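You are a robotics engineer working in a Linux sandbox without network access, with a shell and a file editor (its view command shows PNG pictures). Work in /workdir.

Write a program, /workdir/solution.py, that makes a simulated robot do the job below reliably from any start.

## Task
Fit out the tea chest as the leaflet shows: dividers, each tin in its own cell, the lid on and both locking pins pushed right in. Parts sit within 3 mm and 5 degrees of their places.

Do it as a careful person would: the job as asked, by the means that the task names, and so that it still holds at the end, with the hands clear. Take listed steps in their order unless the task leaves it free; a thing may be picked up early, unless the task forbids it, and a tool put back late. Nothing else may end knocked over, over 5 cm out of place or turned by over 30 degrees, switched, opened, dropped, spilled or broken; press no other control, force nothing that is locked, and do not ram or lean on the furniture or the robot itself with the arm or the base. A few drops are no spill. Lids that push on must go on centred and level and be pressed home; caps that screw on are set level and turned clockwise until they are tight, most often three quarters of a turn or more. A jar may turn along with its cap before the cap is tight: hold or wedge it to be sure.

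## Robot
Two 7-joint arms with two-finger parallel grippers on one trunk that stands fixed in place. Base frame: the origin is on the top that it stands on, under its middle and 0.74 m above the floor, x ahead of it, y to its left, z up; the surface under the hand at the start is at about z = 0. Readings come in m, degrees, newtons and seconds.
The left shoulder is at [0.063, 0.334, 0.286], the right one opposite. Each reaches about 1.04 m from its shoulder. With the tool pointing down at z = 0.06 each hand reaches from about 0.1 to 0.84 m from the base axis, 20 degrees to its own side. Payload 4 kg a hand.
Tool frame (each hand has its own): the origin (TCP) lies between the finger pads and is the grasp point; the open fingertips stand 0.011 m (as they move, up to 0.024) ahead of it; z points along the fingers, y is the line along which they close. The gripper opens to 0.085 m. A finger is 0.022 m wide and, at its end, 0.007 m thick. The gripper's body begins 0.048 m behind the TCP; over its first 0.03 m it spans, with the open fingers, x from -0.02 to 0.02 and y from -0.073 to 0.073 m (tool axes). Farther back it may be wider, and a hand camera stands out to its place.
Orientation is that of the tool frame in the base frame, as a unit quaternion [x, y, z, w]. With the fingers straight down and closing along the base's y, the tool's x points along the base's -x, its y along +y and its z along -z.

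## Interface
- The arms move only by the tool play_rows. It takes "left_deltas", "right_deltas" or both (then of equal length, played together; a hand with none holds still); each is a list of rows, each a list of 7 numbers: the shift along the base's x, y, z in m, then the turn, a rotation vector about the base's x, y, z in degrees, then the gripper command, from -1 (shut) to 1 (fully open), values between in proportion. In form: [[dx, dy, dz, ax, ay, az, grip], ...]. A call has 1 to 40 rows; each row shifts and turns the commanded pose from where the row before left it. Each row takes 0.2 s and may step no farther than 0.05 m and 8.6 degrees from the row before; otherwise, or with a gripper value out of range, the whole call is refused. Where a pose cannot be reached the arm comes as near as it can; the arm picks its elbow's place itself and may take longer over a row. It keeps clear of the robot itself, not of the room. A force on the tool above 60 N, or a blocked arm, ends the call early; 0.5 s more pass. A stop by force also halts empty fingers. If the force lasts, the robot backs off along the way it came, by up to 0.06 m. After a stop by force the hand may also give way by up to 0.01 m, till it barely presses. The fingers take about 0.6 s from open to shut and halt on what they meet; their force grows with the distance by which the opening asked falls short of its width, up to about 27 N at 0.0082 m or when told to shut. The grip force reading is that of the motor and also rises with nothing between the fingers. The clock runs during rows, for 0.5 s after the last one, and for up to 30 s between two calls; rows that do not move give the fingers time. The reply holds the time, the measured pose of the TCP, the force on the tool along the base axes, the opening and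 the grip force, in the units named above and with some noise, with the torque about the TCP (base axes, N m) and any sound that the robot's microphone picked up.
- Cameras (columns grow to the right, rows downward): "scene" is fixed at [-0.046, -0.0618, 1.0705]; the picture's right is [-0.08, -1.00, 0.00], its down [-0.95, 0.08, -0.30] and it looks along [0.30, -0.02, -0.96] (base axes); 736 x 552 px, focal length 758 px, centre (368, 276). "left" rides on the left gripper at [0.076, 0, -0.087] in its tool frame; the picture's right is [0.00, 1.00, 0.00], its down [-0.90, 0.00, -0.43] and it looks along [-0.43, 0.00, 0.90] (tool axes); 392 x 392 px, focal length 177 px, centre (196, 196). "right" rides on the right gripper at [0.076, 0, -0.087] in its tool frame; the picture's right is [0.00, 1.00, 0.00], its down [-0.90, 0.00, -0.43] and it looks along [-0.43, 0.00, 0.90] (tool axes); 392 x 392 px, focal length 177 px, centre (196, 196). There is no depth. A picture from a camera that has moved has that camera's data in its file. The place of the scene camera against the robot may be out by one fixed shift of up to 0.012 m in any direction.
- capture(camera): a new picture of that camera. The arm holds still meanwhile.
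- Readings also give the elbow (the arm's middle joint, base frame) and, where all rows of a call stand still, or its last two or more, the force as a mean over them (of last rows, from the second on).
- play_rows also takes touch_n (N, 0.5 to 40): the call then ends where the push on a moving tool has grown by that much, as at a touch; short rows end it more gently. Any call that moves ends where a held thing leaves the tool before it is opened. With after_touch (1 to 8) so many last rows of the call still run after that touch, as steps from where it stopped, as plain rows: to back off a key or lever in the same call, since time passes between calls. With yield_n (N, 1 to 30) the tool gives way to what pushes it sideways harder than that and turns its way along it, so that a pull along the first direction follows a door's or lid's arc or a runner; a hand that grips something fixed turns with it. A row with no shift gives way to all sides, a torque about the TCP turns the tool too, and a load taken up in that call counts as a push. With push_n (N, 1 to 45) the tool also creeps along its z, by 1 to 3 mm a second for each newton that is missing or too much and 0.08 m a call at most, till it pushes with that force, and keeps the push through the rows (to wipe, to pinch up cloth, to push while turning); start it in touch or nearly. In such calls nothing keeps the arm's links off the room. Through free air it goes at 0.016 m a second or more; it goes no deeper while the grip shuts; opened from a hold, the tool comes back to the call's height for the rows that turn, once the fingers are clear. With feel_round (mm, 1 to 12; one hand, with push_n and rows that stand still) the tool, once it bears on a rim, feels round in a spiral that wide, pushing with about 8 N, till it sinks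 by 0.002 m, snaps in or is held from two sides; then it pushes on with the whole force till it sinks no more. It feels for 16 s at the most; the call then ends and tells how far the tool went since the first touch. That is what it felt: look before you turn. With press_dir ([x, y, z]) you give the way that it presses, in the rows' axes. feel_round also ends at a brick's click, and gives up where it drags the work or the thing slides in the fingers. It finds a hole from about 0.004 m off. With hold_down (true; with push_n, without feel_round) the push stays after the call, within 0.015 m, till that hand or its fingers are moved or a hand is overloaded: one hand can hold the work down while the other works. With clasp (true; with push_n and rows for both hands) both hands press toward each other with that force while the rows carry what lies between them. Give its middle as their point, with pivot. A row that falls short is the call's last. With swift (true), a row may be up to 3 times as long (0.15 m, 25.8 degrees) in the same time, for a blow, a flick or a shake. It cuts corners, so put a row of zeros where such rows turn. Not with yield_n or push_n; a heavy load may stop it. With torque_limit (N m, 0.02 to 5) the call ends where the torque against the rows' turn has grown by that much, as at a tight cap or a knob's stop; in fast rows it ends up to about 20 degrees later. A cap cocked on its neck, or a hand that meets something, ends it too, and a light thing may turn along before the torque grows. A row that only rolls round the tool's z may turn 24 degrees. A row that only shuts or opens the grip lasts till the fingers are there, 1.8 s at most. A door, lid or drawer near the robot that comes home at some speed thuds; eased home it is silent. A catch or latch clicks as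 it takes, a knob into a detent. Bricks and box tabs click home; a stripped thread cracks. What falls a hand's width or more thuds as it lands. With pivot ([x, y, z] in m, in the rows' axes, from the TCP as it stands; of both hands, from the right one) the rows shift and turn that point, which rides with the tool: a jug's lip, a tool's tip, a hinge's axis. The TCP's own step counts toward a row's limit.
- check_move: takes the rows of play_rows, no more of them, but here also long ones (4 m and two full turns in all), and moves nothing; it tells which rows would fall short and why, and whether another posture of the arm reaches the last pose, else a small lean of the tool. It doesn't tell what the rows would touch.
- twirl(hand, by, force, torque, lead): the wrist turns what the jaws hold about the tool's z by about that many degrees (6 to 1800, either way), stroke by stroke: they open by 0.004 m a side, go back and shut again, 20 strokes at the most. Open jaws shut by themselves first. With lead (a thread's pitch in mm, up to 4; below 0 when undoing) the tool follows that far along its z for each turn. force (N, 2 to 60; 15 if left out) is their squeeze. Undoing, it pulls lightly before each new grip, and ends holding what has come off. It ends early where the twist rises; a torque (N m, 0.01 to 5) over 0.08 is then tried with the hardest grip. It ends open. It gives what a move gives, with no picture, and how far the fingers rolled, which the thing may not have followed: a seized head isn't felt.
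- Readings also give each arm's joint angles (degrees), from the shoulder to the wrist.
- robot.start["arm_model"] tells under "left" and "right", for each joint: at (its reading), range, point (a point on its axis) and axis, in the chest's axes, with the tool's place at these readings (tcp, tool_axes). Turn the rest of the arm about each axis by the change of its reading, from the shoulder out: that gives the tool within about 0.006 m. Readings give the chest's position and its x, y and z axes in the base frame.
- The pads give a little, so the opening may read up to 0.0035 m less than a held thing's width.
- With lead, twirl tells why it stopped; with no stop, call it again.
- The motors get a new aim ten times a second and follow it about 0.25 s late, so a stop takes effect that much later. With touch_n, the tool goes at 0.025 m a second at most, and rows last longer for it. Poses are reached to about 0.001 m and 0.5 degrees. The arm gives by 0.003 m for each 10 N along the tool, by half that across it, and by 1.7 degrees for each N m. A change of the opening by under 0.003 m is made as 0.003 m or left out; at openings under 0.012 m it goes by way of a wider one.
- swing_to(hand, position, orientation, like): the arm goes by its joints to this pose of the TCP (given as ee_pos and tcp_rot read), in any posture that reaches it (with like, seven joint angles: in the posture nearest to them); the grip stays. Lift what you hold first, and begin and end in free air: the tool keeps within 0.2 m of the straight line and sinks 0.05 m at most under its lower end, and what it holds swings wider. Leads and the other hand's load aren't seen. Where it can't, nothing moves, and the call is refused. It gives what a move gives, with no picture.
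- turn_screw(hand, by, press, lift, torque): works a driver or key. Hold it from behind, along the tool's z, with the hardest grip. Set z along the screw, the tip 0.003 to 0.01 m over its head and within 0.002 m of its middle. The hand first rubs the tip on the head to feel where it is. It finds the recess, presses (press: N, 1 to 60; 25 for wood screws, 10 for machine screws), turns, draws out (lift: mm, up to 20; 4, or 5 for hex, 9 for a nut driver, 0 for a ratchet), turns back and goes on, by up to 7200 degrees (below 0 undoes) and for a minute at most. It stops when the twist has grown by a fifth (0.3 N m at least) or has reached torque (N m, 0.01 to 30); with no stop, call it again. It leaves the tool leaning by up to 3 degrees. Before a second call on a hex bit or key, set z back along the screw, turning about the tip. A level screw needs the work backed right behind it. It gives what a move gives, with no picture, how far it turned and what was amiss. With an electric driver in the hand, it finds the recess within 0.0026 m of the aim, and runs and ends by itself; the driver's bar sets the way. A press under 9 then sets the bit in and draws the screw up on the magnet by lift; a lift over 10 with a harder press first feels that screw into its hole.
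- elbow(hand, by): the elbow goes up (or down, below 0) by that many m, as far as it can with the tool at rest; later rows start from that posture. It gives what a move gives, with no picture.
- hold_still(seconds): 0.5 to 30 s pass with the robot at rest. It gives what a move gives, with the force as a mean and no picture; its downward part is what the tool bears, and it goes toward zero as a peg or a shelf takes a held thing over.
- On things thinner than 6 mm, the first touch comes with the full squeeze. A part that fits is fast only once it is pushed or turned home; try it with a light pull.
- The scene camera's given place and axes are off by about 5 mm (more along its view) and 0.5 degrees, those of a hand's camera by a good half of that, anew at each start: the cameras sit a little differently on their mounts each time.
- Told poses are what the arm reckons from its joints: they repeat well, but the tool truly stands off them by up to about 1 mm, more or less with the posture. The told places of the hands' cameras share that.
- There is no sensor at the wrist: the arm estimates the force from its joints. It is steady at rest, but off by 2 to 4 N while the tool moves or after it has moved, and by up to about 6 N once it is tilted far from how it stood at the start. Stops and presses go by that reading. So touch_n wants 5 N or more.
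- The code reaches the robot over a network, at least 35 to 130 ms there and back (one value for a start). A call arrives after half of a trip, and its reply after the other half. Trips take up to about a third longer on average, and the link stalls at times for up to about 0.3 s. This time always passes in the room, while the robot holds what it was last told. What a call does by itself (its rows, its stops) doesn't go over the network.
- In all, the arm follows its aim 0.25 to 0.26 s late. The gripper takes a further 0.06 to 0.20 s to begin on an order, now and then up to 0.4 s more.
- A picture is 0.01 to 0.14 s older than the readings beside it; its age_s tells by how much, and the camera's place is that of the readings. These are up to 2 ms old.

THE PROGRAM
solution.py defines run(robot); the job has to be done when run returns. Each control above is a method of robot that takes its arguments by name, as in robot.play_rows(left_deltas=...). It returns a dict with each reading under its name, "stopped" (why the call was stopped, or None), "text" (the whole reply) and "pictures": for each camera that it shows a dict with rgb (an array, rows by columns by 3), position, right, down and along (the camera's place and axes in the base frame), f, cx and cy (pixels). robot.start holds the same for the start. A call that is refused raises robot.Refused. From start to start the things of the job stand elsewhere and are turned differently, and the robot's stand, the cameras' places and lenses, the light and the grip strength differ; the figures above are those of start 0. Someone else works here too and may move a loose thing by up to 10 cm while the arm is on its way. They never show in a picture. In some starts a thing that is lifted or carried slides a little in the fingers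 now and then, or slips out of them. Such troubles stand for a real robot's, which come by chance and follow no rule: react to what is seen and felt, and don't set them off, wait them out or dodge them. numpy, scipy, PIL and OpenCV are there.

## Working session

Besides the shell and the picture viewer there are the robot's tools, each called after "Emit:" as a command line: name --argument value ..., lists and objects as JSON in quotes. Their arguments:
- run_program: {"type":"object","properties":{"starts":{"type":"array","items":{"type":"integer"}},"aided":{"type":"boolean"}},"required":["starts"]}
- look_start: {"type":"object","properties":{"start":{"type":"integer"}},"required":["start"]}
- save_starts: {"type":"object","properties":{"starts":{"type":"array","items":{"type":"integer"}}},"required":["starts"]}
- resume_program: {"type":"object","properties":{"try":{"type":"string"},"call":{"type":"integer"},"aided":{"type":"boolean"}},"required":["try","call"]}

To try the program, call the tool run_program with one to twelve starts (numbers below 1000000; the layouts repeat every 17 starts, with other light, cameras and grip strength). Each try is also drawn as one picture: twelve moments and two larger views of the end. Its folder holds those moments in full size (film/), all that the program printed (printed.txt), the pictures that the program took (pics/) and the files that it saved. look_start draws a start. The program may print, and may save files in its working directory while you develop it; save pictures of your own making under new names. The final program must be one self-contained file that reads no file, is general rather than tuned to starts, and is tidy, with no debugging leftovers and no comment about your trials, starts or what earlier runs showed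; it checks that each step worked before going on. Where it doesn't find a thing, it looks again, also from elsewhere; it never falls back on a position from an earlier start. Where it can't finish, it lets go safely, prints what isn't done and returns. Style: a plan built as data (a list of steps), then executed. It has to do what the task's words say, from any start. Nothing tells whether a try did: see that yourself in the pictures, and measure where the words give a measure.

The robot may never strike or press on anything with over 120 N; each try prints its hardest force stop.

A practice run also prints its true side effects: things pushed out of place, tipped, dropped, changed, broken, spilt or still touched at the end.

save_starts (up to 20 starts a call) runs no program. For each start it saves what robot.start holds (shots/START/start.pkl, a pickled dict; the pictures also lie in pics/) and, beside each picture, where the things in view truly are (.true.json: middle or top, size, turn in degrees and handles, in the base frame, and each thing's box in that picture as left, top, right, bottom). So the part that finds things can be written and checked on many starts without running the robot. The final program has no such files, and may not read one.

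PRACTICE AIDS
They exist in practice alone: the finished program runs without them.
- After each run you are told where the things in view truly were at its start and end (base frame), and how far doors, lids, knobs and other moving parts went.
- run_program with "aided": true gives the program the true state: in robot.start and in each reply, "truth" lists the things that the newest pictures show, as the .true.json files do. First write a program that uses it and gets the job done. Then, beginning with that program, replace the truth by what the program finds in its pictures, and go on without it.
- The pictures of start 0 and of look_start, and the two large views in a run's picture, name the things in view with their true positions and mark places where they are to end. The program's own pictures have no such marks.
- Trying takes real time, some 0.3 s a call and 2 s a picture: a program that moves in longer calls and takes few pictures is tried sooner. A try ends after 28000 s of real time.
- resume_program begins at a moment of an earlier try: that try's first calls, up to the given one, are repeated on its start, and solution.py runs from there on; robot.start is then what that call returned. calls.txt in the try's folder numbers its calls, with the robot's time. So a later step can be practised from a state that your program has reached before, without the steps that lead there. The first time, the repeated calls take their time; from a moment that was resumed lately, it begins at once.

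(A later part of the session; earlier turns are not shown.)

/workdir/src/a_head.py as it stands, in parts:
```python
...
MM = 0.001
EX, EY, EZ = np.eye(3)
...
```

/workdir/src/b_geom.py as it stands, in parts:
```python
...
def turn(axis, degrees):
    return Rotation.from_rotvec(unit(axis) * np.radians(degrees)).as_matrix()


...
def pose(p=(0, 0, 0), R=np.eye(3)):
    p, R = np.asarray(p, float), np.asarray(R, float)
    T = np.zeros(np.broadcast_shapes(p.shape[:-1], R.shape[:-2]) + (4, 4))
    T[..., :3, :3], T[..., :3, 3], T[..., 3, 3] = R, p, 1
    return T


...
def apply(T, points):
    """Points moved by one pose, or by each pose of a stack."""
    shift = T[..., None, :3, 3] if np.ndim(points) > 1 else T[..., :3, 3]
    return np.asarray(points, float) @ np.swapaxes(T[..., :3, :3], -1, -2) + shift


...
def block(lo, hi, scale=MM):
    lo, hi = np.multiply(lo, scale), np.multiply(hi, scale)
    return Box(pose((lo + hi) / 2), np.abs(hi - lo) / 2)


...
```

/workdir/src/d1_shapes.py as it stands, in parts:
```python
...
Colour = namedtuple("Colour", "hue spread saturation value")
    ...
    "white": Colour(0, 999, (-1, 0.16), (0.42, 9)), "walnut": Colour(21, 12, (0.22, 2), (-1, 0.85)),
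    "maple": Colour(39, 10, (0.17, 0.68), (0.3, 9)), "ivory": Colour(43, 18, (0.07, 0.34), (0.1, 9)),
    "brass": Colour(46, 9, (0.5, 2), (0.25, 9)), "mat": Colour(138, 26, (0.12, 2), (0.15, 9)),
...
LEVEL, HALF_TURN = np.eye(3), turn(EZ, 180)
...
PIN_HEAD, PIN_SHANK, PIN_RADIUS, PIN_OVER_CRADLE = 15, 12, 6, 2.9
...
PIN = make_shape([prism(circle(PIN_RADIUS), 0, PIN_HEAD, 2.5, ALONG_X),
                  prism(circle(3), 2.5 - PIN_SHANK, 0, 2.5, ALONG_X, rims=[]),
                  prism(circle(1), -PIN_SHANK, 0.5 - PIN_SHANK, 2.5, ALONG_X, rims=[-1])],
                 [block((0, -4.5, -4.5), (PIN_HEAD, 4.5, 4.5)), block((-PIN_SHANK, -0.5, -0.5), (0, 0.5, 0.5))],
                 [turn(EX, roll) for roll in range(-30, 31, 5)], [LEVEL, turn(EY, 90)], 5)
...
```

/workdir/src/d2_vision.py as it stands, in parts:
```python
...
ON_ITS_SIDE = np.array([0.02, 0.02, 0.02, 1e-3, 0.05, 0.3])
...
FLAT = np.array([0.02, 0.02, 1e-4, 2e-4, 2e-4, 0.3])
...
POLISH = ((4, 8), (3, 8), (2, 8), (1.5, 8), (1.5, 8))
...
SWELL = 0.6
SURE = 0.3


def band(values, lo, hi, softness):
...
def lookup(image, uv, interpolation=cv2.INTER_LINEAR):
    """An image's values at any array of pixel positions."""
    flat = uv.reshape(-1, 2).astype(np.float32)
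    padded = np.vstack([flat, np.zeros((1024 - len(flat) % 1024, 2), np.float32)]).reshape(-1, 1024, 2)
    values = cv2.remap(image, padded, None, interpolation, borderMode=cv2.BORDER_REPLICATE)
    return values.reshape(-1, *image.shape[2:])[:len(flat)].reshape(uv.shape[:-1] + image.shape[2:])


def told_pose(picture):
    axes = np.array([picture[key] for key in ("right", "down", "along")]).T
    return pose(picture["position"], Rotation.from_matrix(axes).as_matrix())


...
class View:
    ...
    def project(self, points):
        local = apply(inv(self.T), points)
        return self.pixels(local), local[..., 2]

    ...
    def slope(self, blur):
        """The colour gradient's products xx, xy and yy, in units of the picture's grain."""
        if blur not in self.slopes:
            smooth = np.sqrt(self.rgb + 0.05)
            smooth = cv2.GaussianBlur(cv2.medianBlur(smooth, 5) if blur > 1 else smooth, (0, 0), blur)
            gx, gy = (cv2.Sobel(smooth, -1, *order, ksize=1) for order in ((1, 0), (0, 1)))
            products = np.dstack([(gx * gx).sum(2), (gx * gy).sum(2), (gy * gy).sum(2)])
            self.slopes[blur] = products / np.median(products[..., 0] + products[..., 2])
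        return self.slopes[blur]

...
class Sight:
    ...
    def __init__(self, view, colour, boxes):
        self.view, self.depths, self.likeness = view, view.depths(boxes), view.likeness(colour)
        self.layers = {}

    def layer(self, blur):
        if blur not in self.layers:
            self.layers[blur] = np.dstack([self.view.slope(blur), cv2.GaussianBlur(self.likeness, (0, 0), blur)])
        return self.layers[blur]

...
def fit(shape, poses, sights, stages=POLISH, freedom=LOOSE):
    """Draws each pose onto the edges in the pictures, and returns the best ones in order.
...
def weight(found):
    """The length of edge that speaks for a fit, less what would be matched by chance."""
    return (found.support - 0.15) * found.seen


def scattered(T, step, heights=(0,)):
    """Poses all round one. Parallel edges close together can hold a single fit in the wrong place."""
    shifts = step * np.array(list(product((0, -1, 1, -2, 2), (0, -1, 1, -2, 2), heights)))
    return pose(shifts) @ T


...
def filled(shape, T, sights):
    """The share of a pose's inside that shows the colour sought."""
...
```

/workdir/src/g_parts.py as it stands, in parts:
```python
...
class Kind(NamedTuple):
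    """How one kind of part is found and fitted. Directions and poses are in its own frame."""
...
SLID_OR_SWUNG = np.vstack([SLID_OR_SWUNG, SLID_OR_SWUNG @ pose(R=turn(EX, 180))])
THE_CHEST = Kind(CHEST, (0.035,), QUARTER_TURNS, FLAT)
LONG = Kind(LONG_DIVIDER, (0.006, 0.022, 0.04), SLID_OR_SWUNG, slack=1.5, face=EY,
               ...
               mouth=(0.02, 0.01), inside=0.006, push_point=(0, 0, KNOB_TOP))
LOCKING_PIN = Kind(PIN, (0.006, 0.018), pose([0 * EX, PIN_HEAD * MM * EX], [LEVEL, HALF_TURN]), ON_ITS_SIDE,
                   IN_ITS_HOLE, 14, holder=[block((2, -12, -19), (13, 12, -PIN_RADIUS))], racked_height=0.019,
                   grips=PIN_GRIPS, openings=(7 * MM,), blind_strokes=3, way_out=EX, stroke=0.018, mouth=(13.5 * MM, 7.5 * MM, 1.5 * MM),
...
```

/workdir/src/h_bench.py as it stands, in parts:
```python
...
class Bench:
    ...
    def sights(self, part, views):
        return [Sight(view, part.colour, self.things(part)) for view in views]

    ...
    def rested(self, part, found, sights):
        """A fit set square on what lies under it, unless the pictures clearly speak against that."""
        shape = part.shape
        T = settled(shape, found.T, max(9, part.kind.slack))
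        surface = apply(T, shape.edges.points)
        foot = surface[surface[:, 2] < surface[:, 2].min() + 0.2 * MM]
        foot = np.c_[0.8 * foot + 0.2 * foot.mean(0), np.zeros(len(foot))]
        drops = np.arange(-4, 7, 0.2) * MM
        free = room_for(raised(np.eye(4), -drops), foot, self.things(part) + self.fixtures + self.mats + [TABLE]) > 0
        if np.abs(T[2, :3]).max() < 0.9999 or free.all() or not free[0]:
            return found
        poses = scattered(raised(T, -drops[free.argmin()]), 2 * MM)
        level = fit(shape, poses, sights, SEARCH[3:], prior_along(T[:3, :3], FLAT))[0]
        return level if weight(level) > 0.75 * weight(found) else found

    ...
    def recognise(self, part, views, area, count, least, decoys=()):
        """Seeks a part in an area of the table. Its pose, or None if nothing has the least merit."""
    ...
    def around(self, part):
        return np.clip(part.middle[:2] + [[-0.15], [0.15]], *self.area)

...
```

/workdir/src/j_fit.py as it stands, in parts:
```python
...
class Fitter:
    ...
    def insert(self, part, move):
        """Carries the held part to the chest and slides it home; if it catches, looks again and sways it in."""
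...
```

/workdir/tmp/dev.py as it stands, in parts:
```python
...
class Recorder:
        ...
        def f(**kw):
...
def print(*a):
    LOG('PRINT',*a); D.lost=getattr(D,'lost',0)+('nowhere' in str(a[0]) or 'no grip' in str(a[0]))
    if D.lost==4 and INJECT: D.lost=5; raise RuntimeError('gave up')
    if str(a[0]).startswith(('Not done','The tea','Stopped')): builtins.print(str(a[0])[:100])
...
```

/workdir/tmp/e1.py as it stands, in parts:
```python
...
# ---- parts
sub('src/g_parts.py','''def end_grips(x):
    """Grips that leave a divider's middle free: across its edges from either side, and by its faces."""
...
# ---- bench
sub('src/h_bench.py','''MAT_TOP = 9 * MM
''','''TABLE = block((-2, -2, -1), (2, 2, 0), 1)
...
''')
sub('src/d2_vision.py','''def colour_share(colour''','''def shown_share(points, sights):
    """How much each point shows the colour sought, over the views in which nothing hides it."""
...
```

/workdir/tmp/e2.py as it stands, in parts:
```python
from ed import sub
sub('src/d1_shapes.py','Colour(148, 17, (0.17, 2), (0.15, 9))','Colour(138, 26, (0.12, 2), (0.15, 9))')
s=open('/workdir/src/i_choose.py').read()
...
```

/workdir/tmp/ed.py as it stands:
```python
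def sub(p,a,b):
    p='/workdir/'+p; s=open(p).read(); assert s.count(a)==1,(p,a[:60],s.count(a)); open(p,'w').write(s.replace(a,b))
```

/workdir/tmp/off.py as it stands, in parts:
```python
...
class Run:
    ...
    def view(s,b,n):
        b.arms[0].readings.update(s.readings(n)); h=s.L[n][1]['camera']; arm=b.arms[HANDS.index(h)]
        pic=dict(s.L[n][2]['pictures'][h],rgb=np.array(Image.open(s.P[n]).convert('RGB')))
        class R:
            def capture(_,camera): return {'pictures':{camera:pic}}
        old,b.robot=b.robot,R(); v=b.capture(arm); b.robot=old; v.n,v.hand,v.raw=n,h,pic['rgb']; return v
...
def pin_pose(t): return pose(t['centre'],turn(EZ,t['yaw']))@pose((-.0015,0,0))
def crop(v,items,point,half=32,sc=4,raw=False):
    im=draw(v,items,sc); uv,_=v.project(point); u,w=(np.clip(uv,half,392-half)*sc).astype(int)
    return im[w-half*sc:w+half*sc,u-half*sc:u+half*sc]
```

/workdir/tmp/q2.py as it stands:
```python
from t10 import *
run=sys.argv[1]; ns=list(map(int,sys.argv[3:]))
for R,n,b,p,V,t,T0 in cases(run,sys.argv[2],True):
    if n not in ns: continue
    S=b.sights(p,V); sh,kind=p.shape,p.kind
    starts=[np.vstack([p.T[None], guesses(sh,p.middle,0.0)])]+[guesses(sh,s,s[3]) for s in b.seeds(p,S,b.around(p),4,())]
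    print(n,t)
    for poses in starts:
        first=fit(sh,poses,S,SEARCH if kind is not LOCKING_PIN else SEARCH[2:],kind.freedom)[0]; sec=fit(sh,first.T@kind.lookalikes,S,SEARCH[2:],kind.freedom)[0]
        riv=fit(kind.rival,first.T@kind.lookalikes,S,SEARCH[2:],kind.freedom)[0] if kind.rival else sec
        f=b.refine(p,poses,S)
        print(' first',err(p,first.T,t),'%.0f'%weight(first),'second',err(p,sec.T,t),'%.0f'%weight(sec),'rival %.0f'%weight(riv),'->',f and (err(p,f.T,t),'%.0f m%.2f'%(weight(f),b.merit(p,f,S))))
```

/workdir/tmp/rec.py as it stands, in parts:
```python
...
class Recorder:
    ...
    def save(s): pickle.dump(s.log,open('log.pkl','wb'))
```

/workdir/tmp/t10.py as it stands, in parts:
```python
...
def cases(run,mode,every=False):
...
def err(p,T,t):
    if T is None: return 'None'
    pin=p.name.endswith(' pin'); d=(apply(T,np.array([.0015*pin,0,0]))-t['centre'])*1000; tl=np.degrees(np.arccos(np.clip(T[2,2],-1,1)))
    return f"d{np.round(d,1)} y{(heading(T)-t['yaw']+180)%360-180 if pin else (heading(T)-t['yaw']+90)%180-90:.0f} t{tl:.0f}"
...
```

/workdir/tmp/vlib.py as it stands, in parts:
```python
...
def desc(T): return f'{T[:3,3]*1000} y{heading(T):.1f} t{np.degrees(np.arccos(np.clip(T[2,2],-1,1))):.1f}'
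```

```bash
cd /workdir/tmp && cat > q1.py <<'EOF'
from t10 import *
ims=[]
for run,ns in (('017_start23',(944,)),('017_start28',(768,892)),('017_start33',(884,))):
  for R,n,b,p,V,t,T0 in cases(run,' pin'):
    if n not in ns: continue
    T=b.recognise(p,V,b.around(p),4,.15); S=b.sights(p,V); print(n,t,desc(T))
    for v in V[-2:]: ims.append(crop(v,[(p.shape,T)],np.array(t['centre']),half=30,sc=5))
Image.fromarray(np.vstack([np.hstack(ims[0::2]),np.hstack(ims[1::2])])).save('a.png')
EOF
python3 q1.py; python3 q2.py 017_start33 " pin" 884;  python3 q2.py 017_start28 " pin" 768 892
```

```text
944 {'name': 'locking pin', 'centre': [0.438, 0.268, 0.006], 'size': [0.027, 0.012, 0.012], 'yaw': -161.0, 'tilt': 71, 'foot_top_z': [-0.001, 0.013]} [437.01 264.59   5.81] y21.7 t0.0
768 {'name': 'locking pin', 'centre': [0.48, -0.037, 0.006], 'size': [0.027, 0.012, 0.012], 'yaw': 6.0, 'tilt': 29, 'foot_top_z': [-0.002, 0.014]} [477.77 -36.57   9.11] y1.8 t0.0
892 {'name': 'locking pin', 'centre': [0.334, -0.092, 0.006], 'size': [0.027, 0.012, 0.012], 'yaw': -89.0, 'tilt': 180, 'foot_top_z': [0.0, 0.012]} [333.15 -90.89   8.7 ] y-90.1 t0.0
884 {'name': 'locking pin', 'centre': [0.334, -0.062, 0.006], 'size': [0.027, 0.012, 0.012], 'yaw': 90.0, 'tilt': 0, 'foot_top_z': [0.0, 0.012]} [328.94 -58.45  11.47] y6.6 t0.0
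884 {'name': 'locking pin', 'centre': [0.334, -0.062, 0.006], 'size': [0.027, 0.012, 0.012], 'yaw': 90.0, 'tilt': 0, 'foot_top_z': [0.0, 0.012]}
 first d[-3.6  3.5  5.4] y-82 t0 9 second d[-3.6  3.7  5.5] y-83 t0 9 rival 9 -> ('d[-3.6  3.7  5.5] y-83 t0', '9 m0.21')
 first d[-3.6  3.3  5.4] y-81 t0 9 second d[-3.6  3.7  5.5] y-83 t0 9 rival 9 -> ('d[-3.6  3.7  5.5] y-83 t0', '9 m0.21')
 first d[  5.9 -10.   -2. ] y21 t0 -2 second d[  5.9 -10.2  -1.9] y17 t0 0 rival 0 -> ('d[ 5.4 -6.2 -0.1] y19 t0', '3 m0.16')
 first d[64.  -6.9 53.5] y-5 t0 -11 second d[61.8 -7.  51.6] y-5 t0 -12 rival -12 -> ('d[64.  -6.9 53.5] y-5 t0', '-11 m0.07')
 first d[10.   5.5  5. ] y-179 t90 -4 second d[ 9.5  3.  -7. ] y1 t90 -0 rival -0 -> ('d[ 5.1 -2.6 13. ] y15 t0', '-0 m0.13')
768 {'name': 'locking pin', 'centre': [0.48, -0.037, 0.006], 'size': [0.027, 0.012, 0.012], 'yaw': 6.0, 'tilt': 29, 'foot_top_z': [-0.002, 0.014]}
 first d[-0.8  0.4  3.1] y-4 t1 25 second d[-0.7  0.5  3.1] y-4 t1 25 rival 25 -> ('d[-0.7  0.5  3.1] y-4 t0', '25 m0.25')
 first d[1.  0.9 3.3] y-6 t0 9 second d[-0.8  0.5  3.2] y-4 t1 25 rival 25 -> ('d[-0.8  0.5  3.2] y-4 t0', '25 m0.25')
 first d[-10.4  -4.4   4. ] y15 t0 -12 second d[0.2 0.4 4.5] y-161 t1 -7 rival -7 -> ('d[0.2 0.4 4.5] y-161 t0', '-7 m0.10')
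 first d[ -50.9 -128.1   14.3] y85 t1 43 second d[ -50.9 -128.    14.4] y85 t2 42 rival 42 -> None
 first d[-132.9  -33.     0.2] y156 t0 -7 second d[-133.3  -31.7   -1.5] y155 t0 -5 rival -5 -> ('d[-133.3  -31.7   -1.5] y155 t0', '-5 m0.04')
892 {'name': 'locking pin', 'centre': [0.334, -0.092, 0.006], 'size': [0.027, 0.012, 0.012], 'yaw': -89.0, 'tilt': 180, 'foot_top_z': [0.0, 0.012]}
 first d[-1.1 -0.4  2.6] y-1 t1 15 second d[-0.9 -0.4  2.7] y-1 t1 17 rival 17 -> ('d[-0.9 -0.4  2.7] y-1 t0', '17 m0.22')
 first d[ 2.  -7.7  9.3] y-174 t90 -4 second d[ 1.8 -7.6  8.2] y-166 t89 -2 rival -2 -> ('d[ 1.8 -7.6  8.2] y-166 t90', '-2 m0.12')
 first d[1.4 8.  0.8] y120 t0 -3 second d[1.5 8.2 0.6] y118 t0 -6 rival -6 -> ('d[1.4 8.  0.8] y120 t0', '-3 m0.07')
 first d[100.1  38.9  11. ] y178 t0 -28 second d[100.2  37.8  11.7] y179 t0 -28 rival -28 -> ('d[100.1  38.9  11. ] y178 t0', '-28 m0.01')
 first d[ 91.4 117.7   6.7] y89 t0 -17 second d[ 91.4 118.6   6.6] y89 t0 -18 rival -18 -> ('d[ 91.4 117.7   6.7] y89 t0', '-17 m0.01')
```

View /workdir/tmp/a.png

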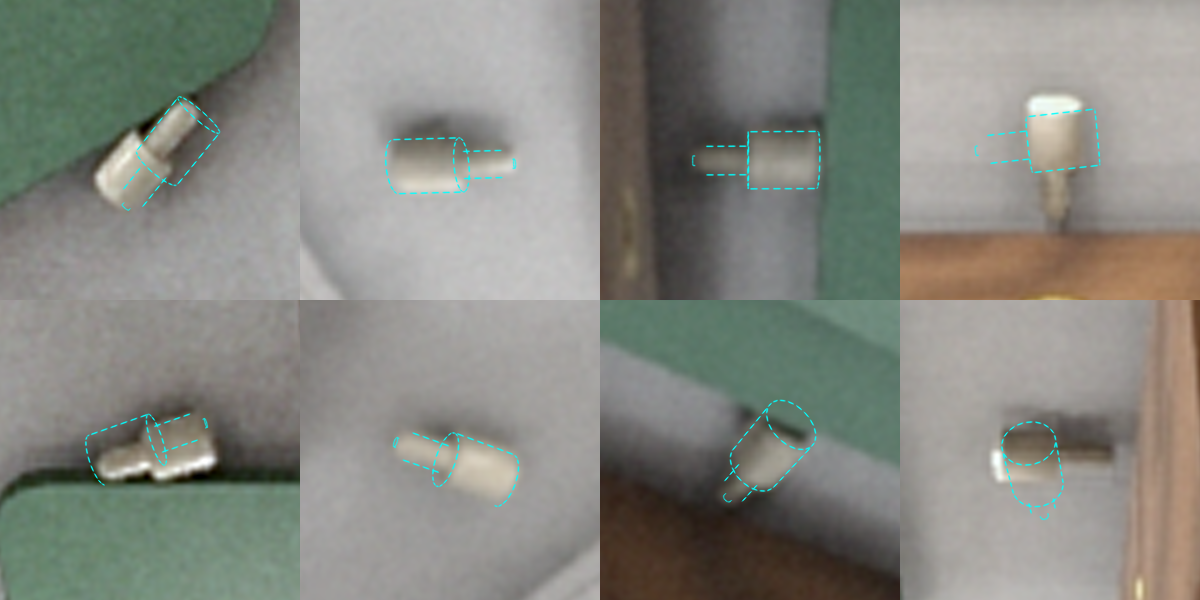

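```bash
cd /workdir/tmp && cat > q1.py <<'EOF'
from t10 import *
cols=[]
for run,ns in (('017_start23',(944,)),('017_start28',(768,892)),('017_start33',(884,)),('017_start27',(908,)),('017_start20',(894,))):
  for R,n,b,p,V,t,T0 in cases(run,' pin'):
    if n not in ns: continue
    S=b.sights(p,V); col=[]
    for s in S[-2:]:
        v=s.view; uv,_=v.project(np.array(t['centre'])); u,w=np.clip(uv,25,392-25).astype(int)
        col.append(cv2.resize(np.clip(v.rgb[w-25:w+25,u-25:u+25]**.8*170,0,255).astype(np.uint8),None,fx=4,fy=4))
        col.append(cv2.resize((np.dstack([s.likeness]*3)[w-25:w+25,u-25:u+25]*255).astype(np.uint8),None,fx=4,fy=4))
    cols.append(np.vstack(col))
Image.fromarray(np.hstack(cols)).save('a.png')
EOF
python3 q1.py
```

```text
(no output)
```

View /workdir/tmp/a.png

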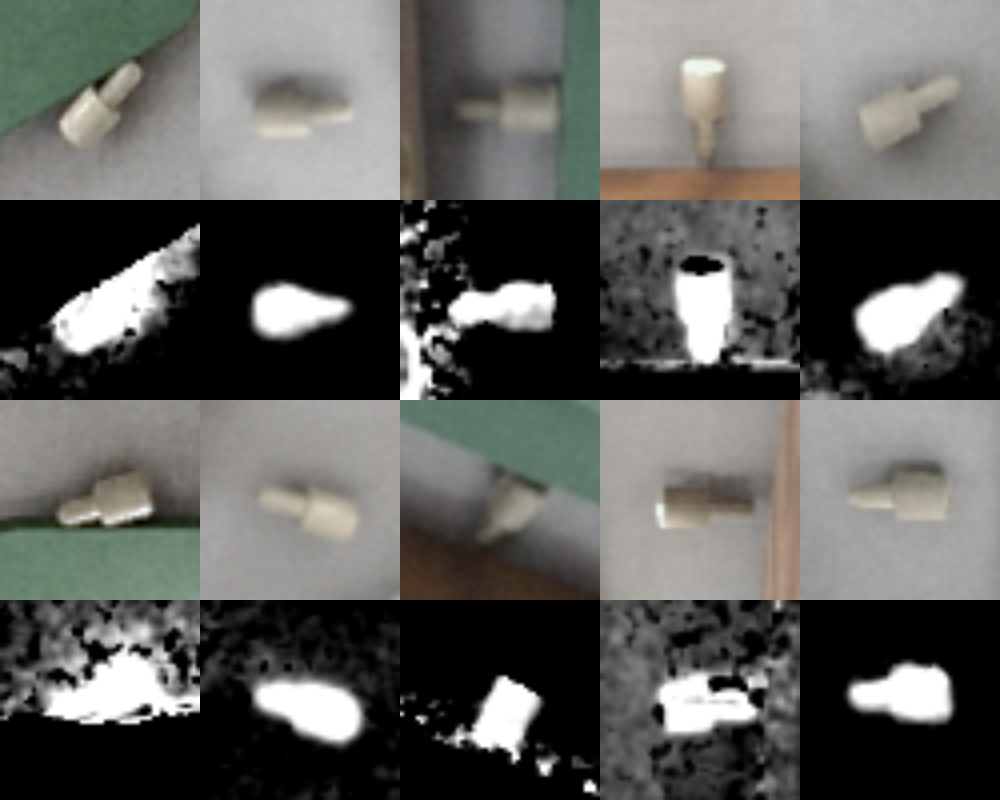

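```bash
cd /workdir/tmp && cat > q4.py <<'EOF'
from t10 import *
C=[]
for run in ['017_start%d'%i for i in (20,23,27,28,33)]+['015_start%d'%i for i in (0,3,5,7,10,13,14)]:
  for R,n,b,p,V,t,T0 in cases(run,' pin',False):
    if np.linalg.norm(T0[:3,3]-t['centre'])>.02 or t['foot_top_z'][1]-t['foot_top_z'][0]>.02: continue
    G=pin_pose(t); S=b.sights(p,V); o=[]
    for s in S:
        v=s.view; ins=apply(G,np.random.default_rng(0).uniform((.002,-.003,-.003),(.013,.003,.003),(40,3)))
        ring=apply(G,np.array([(x,y,-.006) for x in np.linspace(-.012,.015,8) for y in (-.016,-.013,.013,.016)]))
        a=lookup(v.hsv,v.project(ins)[0]); r=lookup(v.hsv,v.project(ring)[0]); r=r[(r[:,1]<.15)]
        o.append('%.2f/h%.0f:%s'%(np.median(a[:,1]),np.median(a[:,0]),'%.2f'%np.median(r[:,1]*(np.abs(r[:,0]-43)<25)) if len(r)>4 else '-'))
    g=fit(PIN,scattered(G,.001),S,POLISH,FLAT)[0]; T=b.recognise(p,V,b.around(p),4,.15); f=fit(PIN,T,S,POLISH[3:],FLAT)[0] if T is not None else g
    print(run[2:3]+run[9:],n,'z%d'%(t['centre'][2]*1000),*o,'| true w%.0f f%.2f'%(weight(g),filled(PIN,g.T,S)),'found w%.0f f%.2f'%(weight(f),filled(PIN,f.T,S)),err(p,T,t))
EOF
python3 q4.py | sed 's/  */ /g'
```

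```text
720 682 z6 0.13/h43:0.02 0.14/h43:0.01 0.18/h45:0.00 | true w27 f0.97 found w26 f0.97 d[ 0.2 0.9 -0.1] y-2 t0
720 705 z15 0.17/h46:- 0.19/h46:- | true w63 f0.93 found w58 f0.93 d[ 0.5 -0.2 -0.3] y-1 t0
723 892 z6 0.15/h45:0.02 0.20/h42:0.04 | true w34 f0.95 found w35 f0.95 d[-0.9 0.1 -0.2] y1 t0
723 944 z6 0.15/h45:0.05 0.21/h41:0.08 | true w31 f0.94 found w10 f0.94 d[ 0.4 -2.8 -0.2] y-177 t0
723 964 z6 0.16/h44:0.02 0.15/h47:0.02 | true w39 f0.94 found w39 f0.95 d[-0.5 -0.3 -0.2] y0 t0
723 1017 z89 0.17/h42:- 0.16/h43:- 0.14/h43:- | true w116 f0.97 found w125 f0.97 d[-0.1 0.2 -0.6] y0 t0
723 1082 z15 0.15/h48:0.00 0.14/h47:0.00 0.12/h46:0.00 | true w44 f0.82 found w41 f0.82 d[-0. -0.5 -0.2] y-0 t0
723 1109 z6 0.14/h41:0.00 0.18/h43:0.05 | true w26 f0.94 found w26 f0.94 d[-0.9 0.2 -0.2] y1 t0
727 908 z6 0.14/h44:0.02 0.13/h43:0.00 | true w26 f0.96 found w25 f0.96 d[ 1.6 -1.6 -0.2] y2 t0
727 971 z15 0.12/h46:- 0.13/h49:- | true w40 f0.91 found w37 f0.91 d[ 0.4 -0.1 -0.1] y0 t0
727 1074 z15 0.12/h45:- 0.12/h49:- | true w44 f0.90 found w40 f0.89 d[ 0. 0. -0.3] y2 t0
727 1190 z15 0.13/h47:- 0.22/h45:- | true w23 f0.86 found w22 f0.80 d[-0. -0.5 -0.2] y-0 t0
727 1211 z15 0.13/h44:- 0.13/h47:- | true w36 f0.90 found w36 f0.90 d[-0.1 0.3 -0.2] y2 t0
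728 768 z6 0.15/h41:0.03 0.14/h41:0.01 0.15/h40:0.04 | true w11 f0.97 found w25 f0.95 d[-0.7 0.5 3.1] y-4 t0
728 795 z6 0.13/h42:0.00 0.16/h42:0.04 | true w5 f0.95 found w8 f0.94 d[-1.3 0.5 -1.5] y-1 t0
728 860 z15 0.13/h45:0.00 0.11/h46:0.00 0.14/h43:0.00 | true w49 f0.87 found w70 f0.89 d[-0. -0.6 1.4] y-0 t0
728 892 z6 0.13/h45:0.00 0.16/h46:0.00 | true w8 f0.65 found w15 f0.72 d[-0.9 -0.4 2.7] y-1 t0
728 915 z6 0.15/h39:0.00 0.16/h39:0.05 | true w23 f0.97 found w30 f0.97 d[-0.1 1.2 1.5] y-3 t0
733 884 z6 0.18/h37:0.06 0.25/h36:0.05 | true w2 f0.88 found w8 f0.91 d[-3.6 3.7 5.5] y-83 t0
733 970 z6 0.15/h43:0.00 0.19/h39:0.03 | true w21 f0.96 found w20 f0.96 d[-0.5 -0.1 -0.1] y0 t0
50 480 z6 0.14/h45:0.01 0.15/h42:0.05 | true w36 f0.97 found w35 f0.97 d[-0.3 -0.1 -0.2] y0 t0
50 508 z6 0.15/h45:0.01 0.16/h41:0.02 0.16/h43:0.01 | true w34 f0.95 found w34 f0.96 d[-0.5 -0.4 -0.2] y1 t0
50 532 z6 0.15/h43:0.00 0.18/h43:0.01 | true w34 f0.97 found w35 f0.97 d[-1.1 -0. -0.1] y1 t0
50 559 z6 0.13/h45:0.00 0.13/h46:0.00 | true w18 f0.95 found w18 f0.95 d[-1.2 -0.2 -0.2] y-1 t0
50 627 z15 0.14/h46:- 0.13/h49:- | true w44 f0.90 found w43 f0.90 d[-0. -0.1 -0.2] y-0 t0
50 669 z6 0.13/h46:0.00 0.18/h45:0.00 0.18/h50:0.06 | true w45 f0.97 found w46 f0.97 d[-1.3 0.4 -0.2] y-4 t0
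50 719 z6 0.14/h48:0.00 0.12/h46:0.00 | true w44 f0.92 found w43 f0.92 d[-1. -0.6 -0.2] y1 t0
55 896 z6 0.17/h37:0.00 0.18/h39:0.00 0.18/h38:0.05 | true w24 f0.97 found w36 f0.97 d[ 0.4 0.1 -1.5] y-2 t0
57 426 z6 0.12/h47:0.01 0.15/h42:0.00 0.17/h42:0.00 | true w27 f0.97 found w25 f0.97 d[ 0. 0.6 -0.3] y1 t0
57 472 z6 0.20/h41:0.06 0.21/h40:0.06 0.19/h37:0.07 | true w29 f0.93 found w30 f0.93 d[ 0.3 0.7 -0.2] y1 t0
57 498 z15 0.13/h44:- 0.18/h38:- | true w31 f0.92 found w28 f0.91 d[-0.5 0.3 -0.3] y1 t0
57 551 z15 0.13/h48:- 0.16/h42:- | true w32 f0.91 found w39 f0.90 d[-0.5 0.5 1.5] y-2 t0
57 593 z15 0.12/h47:- 0.12/h51:- | true w37 f0.90 found w36 f0.90 d[-0.1 0.4 -0.3] y0 t0
513 419 z6 0.14/h42:0.01 0.12/h42:0.00 0.18/h41:0.04 | true w65 f0.97 found w66 f0.97 d[ 0.3 0.4 -0.2] y-0 t0
513 445 z6 0.13/h43:0.00 0.14/h44:0.00 | true w37 f0.95 found w35 f0.95 d[-0.9 -0.6 -0.2] y0 t0
```

```bash
cd /workdir && python3 - <<'EOF'
import sys; sys.path.insert(0,'/workdir/tmp')
from ed import sub
sub('src/g_parts.py','''THE_CHEST = Kind(''','''SPUN = np.array([pose(x * EX, turn(EZ, yaw)) @ pose(-x * EX) for x in (0.0075, 0.0015) for yaw in range(0, 360, 20)])
THE_CHEST = Kind(''')
sub('src/g_parts.py','''pose([0 * EX, PIN_HEAD * MM * EX], [LEVEL, HALF_TURN]), ON_ITS_SIDE,
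                   IN_ITS_HOLE, 14, holder=[block((2, -12, -19), (13, 12, -PIN_RADIUS))], racked_height=0.019,''','''SPUN, ON_ITS_SIDE, IN_ITS_HOLE, 14,
                   holder=[block((2, -12, -19), (13, 12, -PIN_RADIUS))], racked_height=0.019,''')
sub('src/h_bench.py','weight(level) > 0.75 * weight(found) else','weight(level) > 0.75 * weight(found) - 15 else')
sub('src/d1_shapes.py','Colour(43, 18, (0.07, 0.34)','Colour(43, 18, (0.08, 0.34)')
EOF
cd tmp; python3 q4.py | sed 's/  */ /g' | awk '{print $1,$2,$3,substr($0,index($0,"|"))}' | grep -v "[-0-9] -0.[123]\] y-\?[012] t0"
```

```text
723 1017 z89 | true w116 f0.97 found w89 f0.96 d[-0.2 -0.1 -1.7] y-1 t0
727 971 z15 | true w38 f0.90 found w35 f0.90 d[ 0.4 0. -0.3] y0 t0
727 1074 z15 | true w41 f0.87 found w38 f0.87 d[ 0. -0. -0.2] y2 t0
728 892 z6 | true w7 f0.60 found w7 f0.60 None
733 884 z6 | true w8 f0.85 found w6 f0.90 d[ 4.7 -3.6 -0.1] y18 t0
50 532 z6 | true w35 f0.96 found w35 f0.96 d[-1.1 -0. -0.1] y1 t0
50 559 z6 | true w16 f0.93 found w18 f0.93 d[-1. -1.7 -0.3] y10 t0
50 669 z6 | true w45 f0.96 found w46 f0.96 d[-1.2 0.4 -0.2] y-4 t0
55 896 z6 | true w23 f0.96 found w106 f0.93 d[ 92.6 -54.2 81.2] y40 t0
```

```bash
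cd /workdir && python3 - <<'EOF'
import sys; sys.path.insert(0,'/workdir/tmp')
from ed import sub
sub('src/d1_shapes.py','Colour(43, 18, (0.08, 0.34)','Colour(43, 18, (0.07, 0.34)')
EOF
cd tmp; (python3 q4.py | sed 's/  */ /g' | awk '{print $1,$2,$3,substr($0,index($0,"|"))}' | grep -v "[-0-9] -0.[123]\] y-\?[012] t0" > o1.txt; python3 t10.py divider 017_start{25,27,28,33} 015_start10 >> o1.txt 2>&1) & python3 t5.py survey 014_start{1,2,4,7,8,9,12,14} > o2.txt 2>&1; wait; cat o1.txt o2.txt | sed 's/  */ /g'
```

```text
723 1017 z89 | true w116 f0.97 found w90 f0.96 d[-0.2 -0.1 -1.7] y-1 t0
727 1074 z15 | true w44 f0.90 found w40 f0.89 d[ 0. 0. -0.3] y2 t0
728 768 z6 | true w11 f0.97 found w12 f0.97 d[-0.8 0.3 -0.3] y-3 t0
728 795 z6 | true w5 f0.95 found w5 f0.95 d[-0.7 1. -0.1] y-0 t0
728 892 z6 | true w8 f0.65 found w8 f0.90 d[-0.6 -1. 3. ] y17 t90
728 915 z6 | true w23 f0.97 found w21 f0.97 d[ 0.2 1.2 -0.1] y-3 t0
733 884 z6 | true w2 f0.88 found w2 f0.89 d[-3.7 3.9 -0.2] y-82 t0
50 532 z6 | true w34 f0.97 found w34 f0.97 d[-1.2 0. -0.3] y1 t0
50 559 z6 | true w18 f0.95 found w18 f0.95 d[-1.1 -1.4 -0.2] y8 t0
50 669 z6 | true w45 f0.97 found w44 f0.97 d[-1.2 0.4 -0.1] y-3 t0
55 896 z6 | true w24 f0.97 found w107 f0.93 d[ 92.6 -54.2 81.2] y40 t0
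.725 208 [ 194 -110 43] t91 | was d[-0.4 -2.8 -3.2] y-0 t106 | now d[-1.1 -0.5 0.5] y-0 t91 0s
.........725 1690 [ 311 -357 19] t115 | was d[-1.4 -0.4 2.6] y-0 t111 | now d[-1.4 -0.4 3.4] y-0 t107 0s
......727 331 [249 18 2] t90 | was d[ 0.7 -7.3 16.4] y0 t32 | now d[ 1.2 -1. 0.3] y-0 t90 0s
....510 92 [356 113 55] t19 | was d[ 0.4 12.1 -0.7] y0 t90 | now d[ 0.3 0.5 -1.1] y0 t19 0s
......start1 68 18s []
start1 499 28s []
start1 608 36s []
start2 66 12s []
start4 66 17s []
start7 66 15s []
start8 69 19s []
start9 74 24s []
start12 65 15s ['black tin None']
start12 562 27s []
start12 730 29s []
start14 67 13s ['right pin [ 1.16 -5.28 -5.88]']
```

```bash
cd /workdir && python3 - <<'EOF'
import sys; sys.path.insert(0,'/workdir/tmp')
from ed import sub
sub('src/d2_vision.py','''            gx, gy = (cv2.Sobel(smooth, -1, *order, ksize=1) for order in ((1, 0), (0, 1)))
            products = np.dstack([(gx * gx).sum(2), (gx * gy).sum(2), (gy * gy).sum(2)])
''','''            products = gradient_products(smooth)
''')
sub('src/d2_vision.py','''def told_pose(picture):''','''def gradient_products(image):
    gx, gy = (np.atleast_3d(cv2.Sobel(image, -1, *order, ksize=1)) for order in ((1, 0), (0, 1)))
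    return np.dstack([(gx * gx).sum(2), (gx * gy).sum(2), (gy * gy).sum(2)])


def told_pose(picture):''')
sub('src/d2_vision.py','''        self.layers = {}

    def layer(self, blur):
        if blur not in self.layers:
            self.layers[blur] = np.dstack([self.view.slope(blur), cv2.GaussianBlur(self.likeness, (0, 0), blur)])
''','''        self.tinted, self.layers = colour == "ivory", {}

    def layer(self, blur):
        """The slopes and the likeness. Ivory differs from the table by its tint alone, so that counts as an edge."""
        if blur not in self.layers:
            slope, likeness = self.view.slope(blur), cv2.GaussianBlur(self.likeness, (0, 0), blur)
            if self.tinted:
                slope = slope + TINT * blur * gradient_products(likeness)
            self.layers[blur] = np.dstack([slope, likeness])
''')
sub('src/d2_vision.py','SURE = 0.3\n','SURE = 0.3\nTINT = 40\n')
EOF
cd tmp; sed -i 's/^C=\[\]/import vlib,os; vlib.TINT=float(os.environ.get("K",40))/' q4.py; for k in 25 70; do K=$k python3 q4.py | sed 's/  */ /g' | awk '{print $1,$2,$3,substr($0,index($0,"|"))}' > o$k.txt & done; wait; paste o25.txt <(cut -d'|' -f2 o70.txt) | sed 's/ f[01]\...//g; s/true //g; s/found //g'
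```

```text
720 682 z6 | w34 w32 d[ 0.1 0.8 -0.2] y-1 t0	 w48 w49 d[-0. 0.7 -0.3] y-0 t0
720 705 z15 | w63 w58 d[ 0.5 -0.2 -0.2] y-1 t0	 w63 w58 d[ 0.6 -0.3 -0.2] y-1 t0
723 892 z6 | w37 w37 d[-0.9 -0. -0.2] y1 t0	 w38 w38 d[-0.9 -0.1 -0.3] y2 t0
723 944 z6 | w33 w33 d[-0.5 0.4 -0.1] y-1 t0	 w34 w33 d[-0.8 0.3 -0.3] y-0 t0
723 964 z6 | w44 w43 d[-0.5 -0.3 -0.3] y1 t0	 w45 w45 d[-0.6 -0.4 -0.3] y1 t0
723 1017 z89 | w118 w90 d[-0.2 -0. -1.7] y-1 t0	 w118 w92 d[-0.2 0. -1.7] y-1 t0
723 1082 z15 | w44 w41 d[-0.4 -0.5 -0.2] y-1 t0	 w44 w41 d[-0.4 -0.4 -0.2] y-1 t0
723 1109 z6 | w29 w29 d[-0.8 0.2 -0.2] y1 t0	 w35 w36 d[-0.6 0.3 -0.2] y0 t0
727 908 z6 | w27 w27 d[ 1.5 -1.6 -0.3] y1 t0	 w30 w31 d[ 1.4 -1.5 -0.3] y1 t0
727 971 z15 | w40 w39 d[ 0.4 -0.1 -0.1] y0 t0	 w40 w39 d[ 0.4 -0.1 -0.1] y0 t0
727 1074 z15 | w44 w41 d[ 0. -0. -0.3] y2 t0	 w43 w44 d[ 0. -0. -0.1] y3 t0
727 1190 z15 | w24 w21 d[-0.2 -0.5 -0.2] y-0 t0	 w26 w23 d[-0.7 -0.5 -0.2] y0 t0
727 1211 z15 | w35 w37 d[-0.1 0.3 -0.2] y2 t0	 w35 w36 d[-0.1 0.3 -0.2] y1 t0
728 768 z6 | w13 w12 d[-0.7 0.2 -0.3] y-3 t0	 w15 w14 d[-0.7 0.3 -0.2] y-3 t0
728 795 z6 | w7 w7 d[-0.7 0.9 -0.1] y0 t0	 w15 w15 d[-0.4 0.6 -0.1] y0 t0
728 860 z15 | w50 w44 d[-0.4 -0.7 -0.2] y0 t0	 w50 w45 d[-0.4 -0.7 -0.2] y-0 t0
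728 892 z6 | w9 w7 d[-2.2 -0.3 -0.1] y-1 t0	 w10 w8 d[-2.1 -0.2 -0.1] y-0 t0
728 915 z6 | w26 w25 d[ 0.1 1. -0.2] y-2 t0	 w29 w27 d[ 0.2 1. -0.1] y-3 t0
733 884 z6 | w5 w1 d[-3.9 2.4 -0.2] y-85 t0	 w7 w6 d[ 3.4 -2.9 -0.1] y-18 t0
733 970 z6 | w23 w23 d[-0.5 -0. -0.1] y1 t0	 w24 w25 d[-0.3 -0. -0.1] y3 t0
50 480 z6 | w37 w36 d[-0.2 -0. -0.2] y0 t0	 w39 w40 d[ 0.1 -0. -0.1] y1 t0
50 508 z6 | w39 w39 d[-0.3 -0.6 -0.2] y0 t0	 w50 w50 d[-0.2 -0.7 -0.1] y0 t0
50 532 z6 | w35 w35 d[-1.2 0.1 -0.3] y1 t0	 w38 w37 d[-1.1 0.1 -0.3] y1 t0
50 559 z6 | w27 w28 d[-1.1 -0.2 -0.3] y-2 t0	 w38 w38 d[-1.2 -0.2 -0.2] y-1 t0
50 627 z15 | w44 w42 d[-0. -0.1 -0.2] y-0 t0	 w44 w42 d[-0. -0.1 -0.2] y-0 t0
50 669 z6 | w47 w48 d[-1.3 0.5 -0.2] y-4 t0	 w54 w55 d[-1.2 0.3 -0.2] y-3 t0
50 719 z6 | w44 w43 d[-1. -0.6 -0.2] y1 t0	 w45 w45 d[-1. -0.5 -0.2] y1 t0
55 896 z6 | w26 w107 d[ 92.6 -54.2 81.2] y40 t0	 w30 w109 d[ 92.6 -54.2 81.2] y40 t0
57 426 z6 | w31 w30 d[ 0. 0.7 -0.1] y0 t0	 w40 w37 d[ 0.1 0.6 -0.2] y0 t0
57 472 z6 | w28 w29 d[ 0.3 0.7 -0.2] y1 t0	 w27 w28 d[ 0.2 0.8 -0.3] y1 t0
57 498 z15 | w30 w29 d[-0.3 0.4 -0.2] y1 t0	 w32 w30 d[-0.3 0.4 -0.3] y1 t0
57 551 z15 | w32 w29 d[-0.2 0.7 -0.3] y-2 t0	 w32 w30 d[-0.2 0.6 -0.2] y-2 t0
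57 593 z15 | w37 w36 d[-0.2 0.5 -0.1] y0 t0	 w38 w35 d[-0.2 0.5 -0.2] y0 t0
513 419 z6 | w68 w66 d[ 0.3 0.3 -0.1] y-0 t0	 w73 w71 d[ 0.3 0.1 -0.1] y-0 t0
513 445 z6 | w39 w38 d[-0.9 -0.6 -0.2] y0 t0	 w43 w41 d[-0.9 -0.5 -0.2] y-0 t0
```

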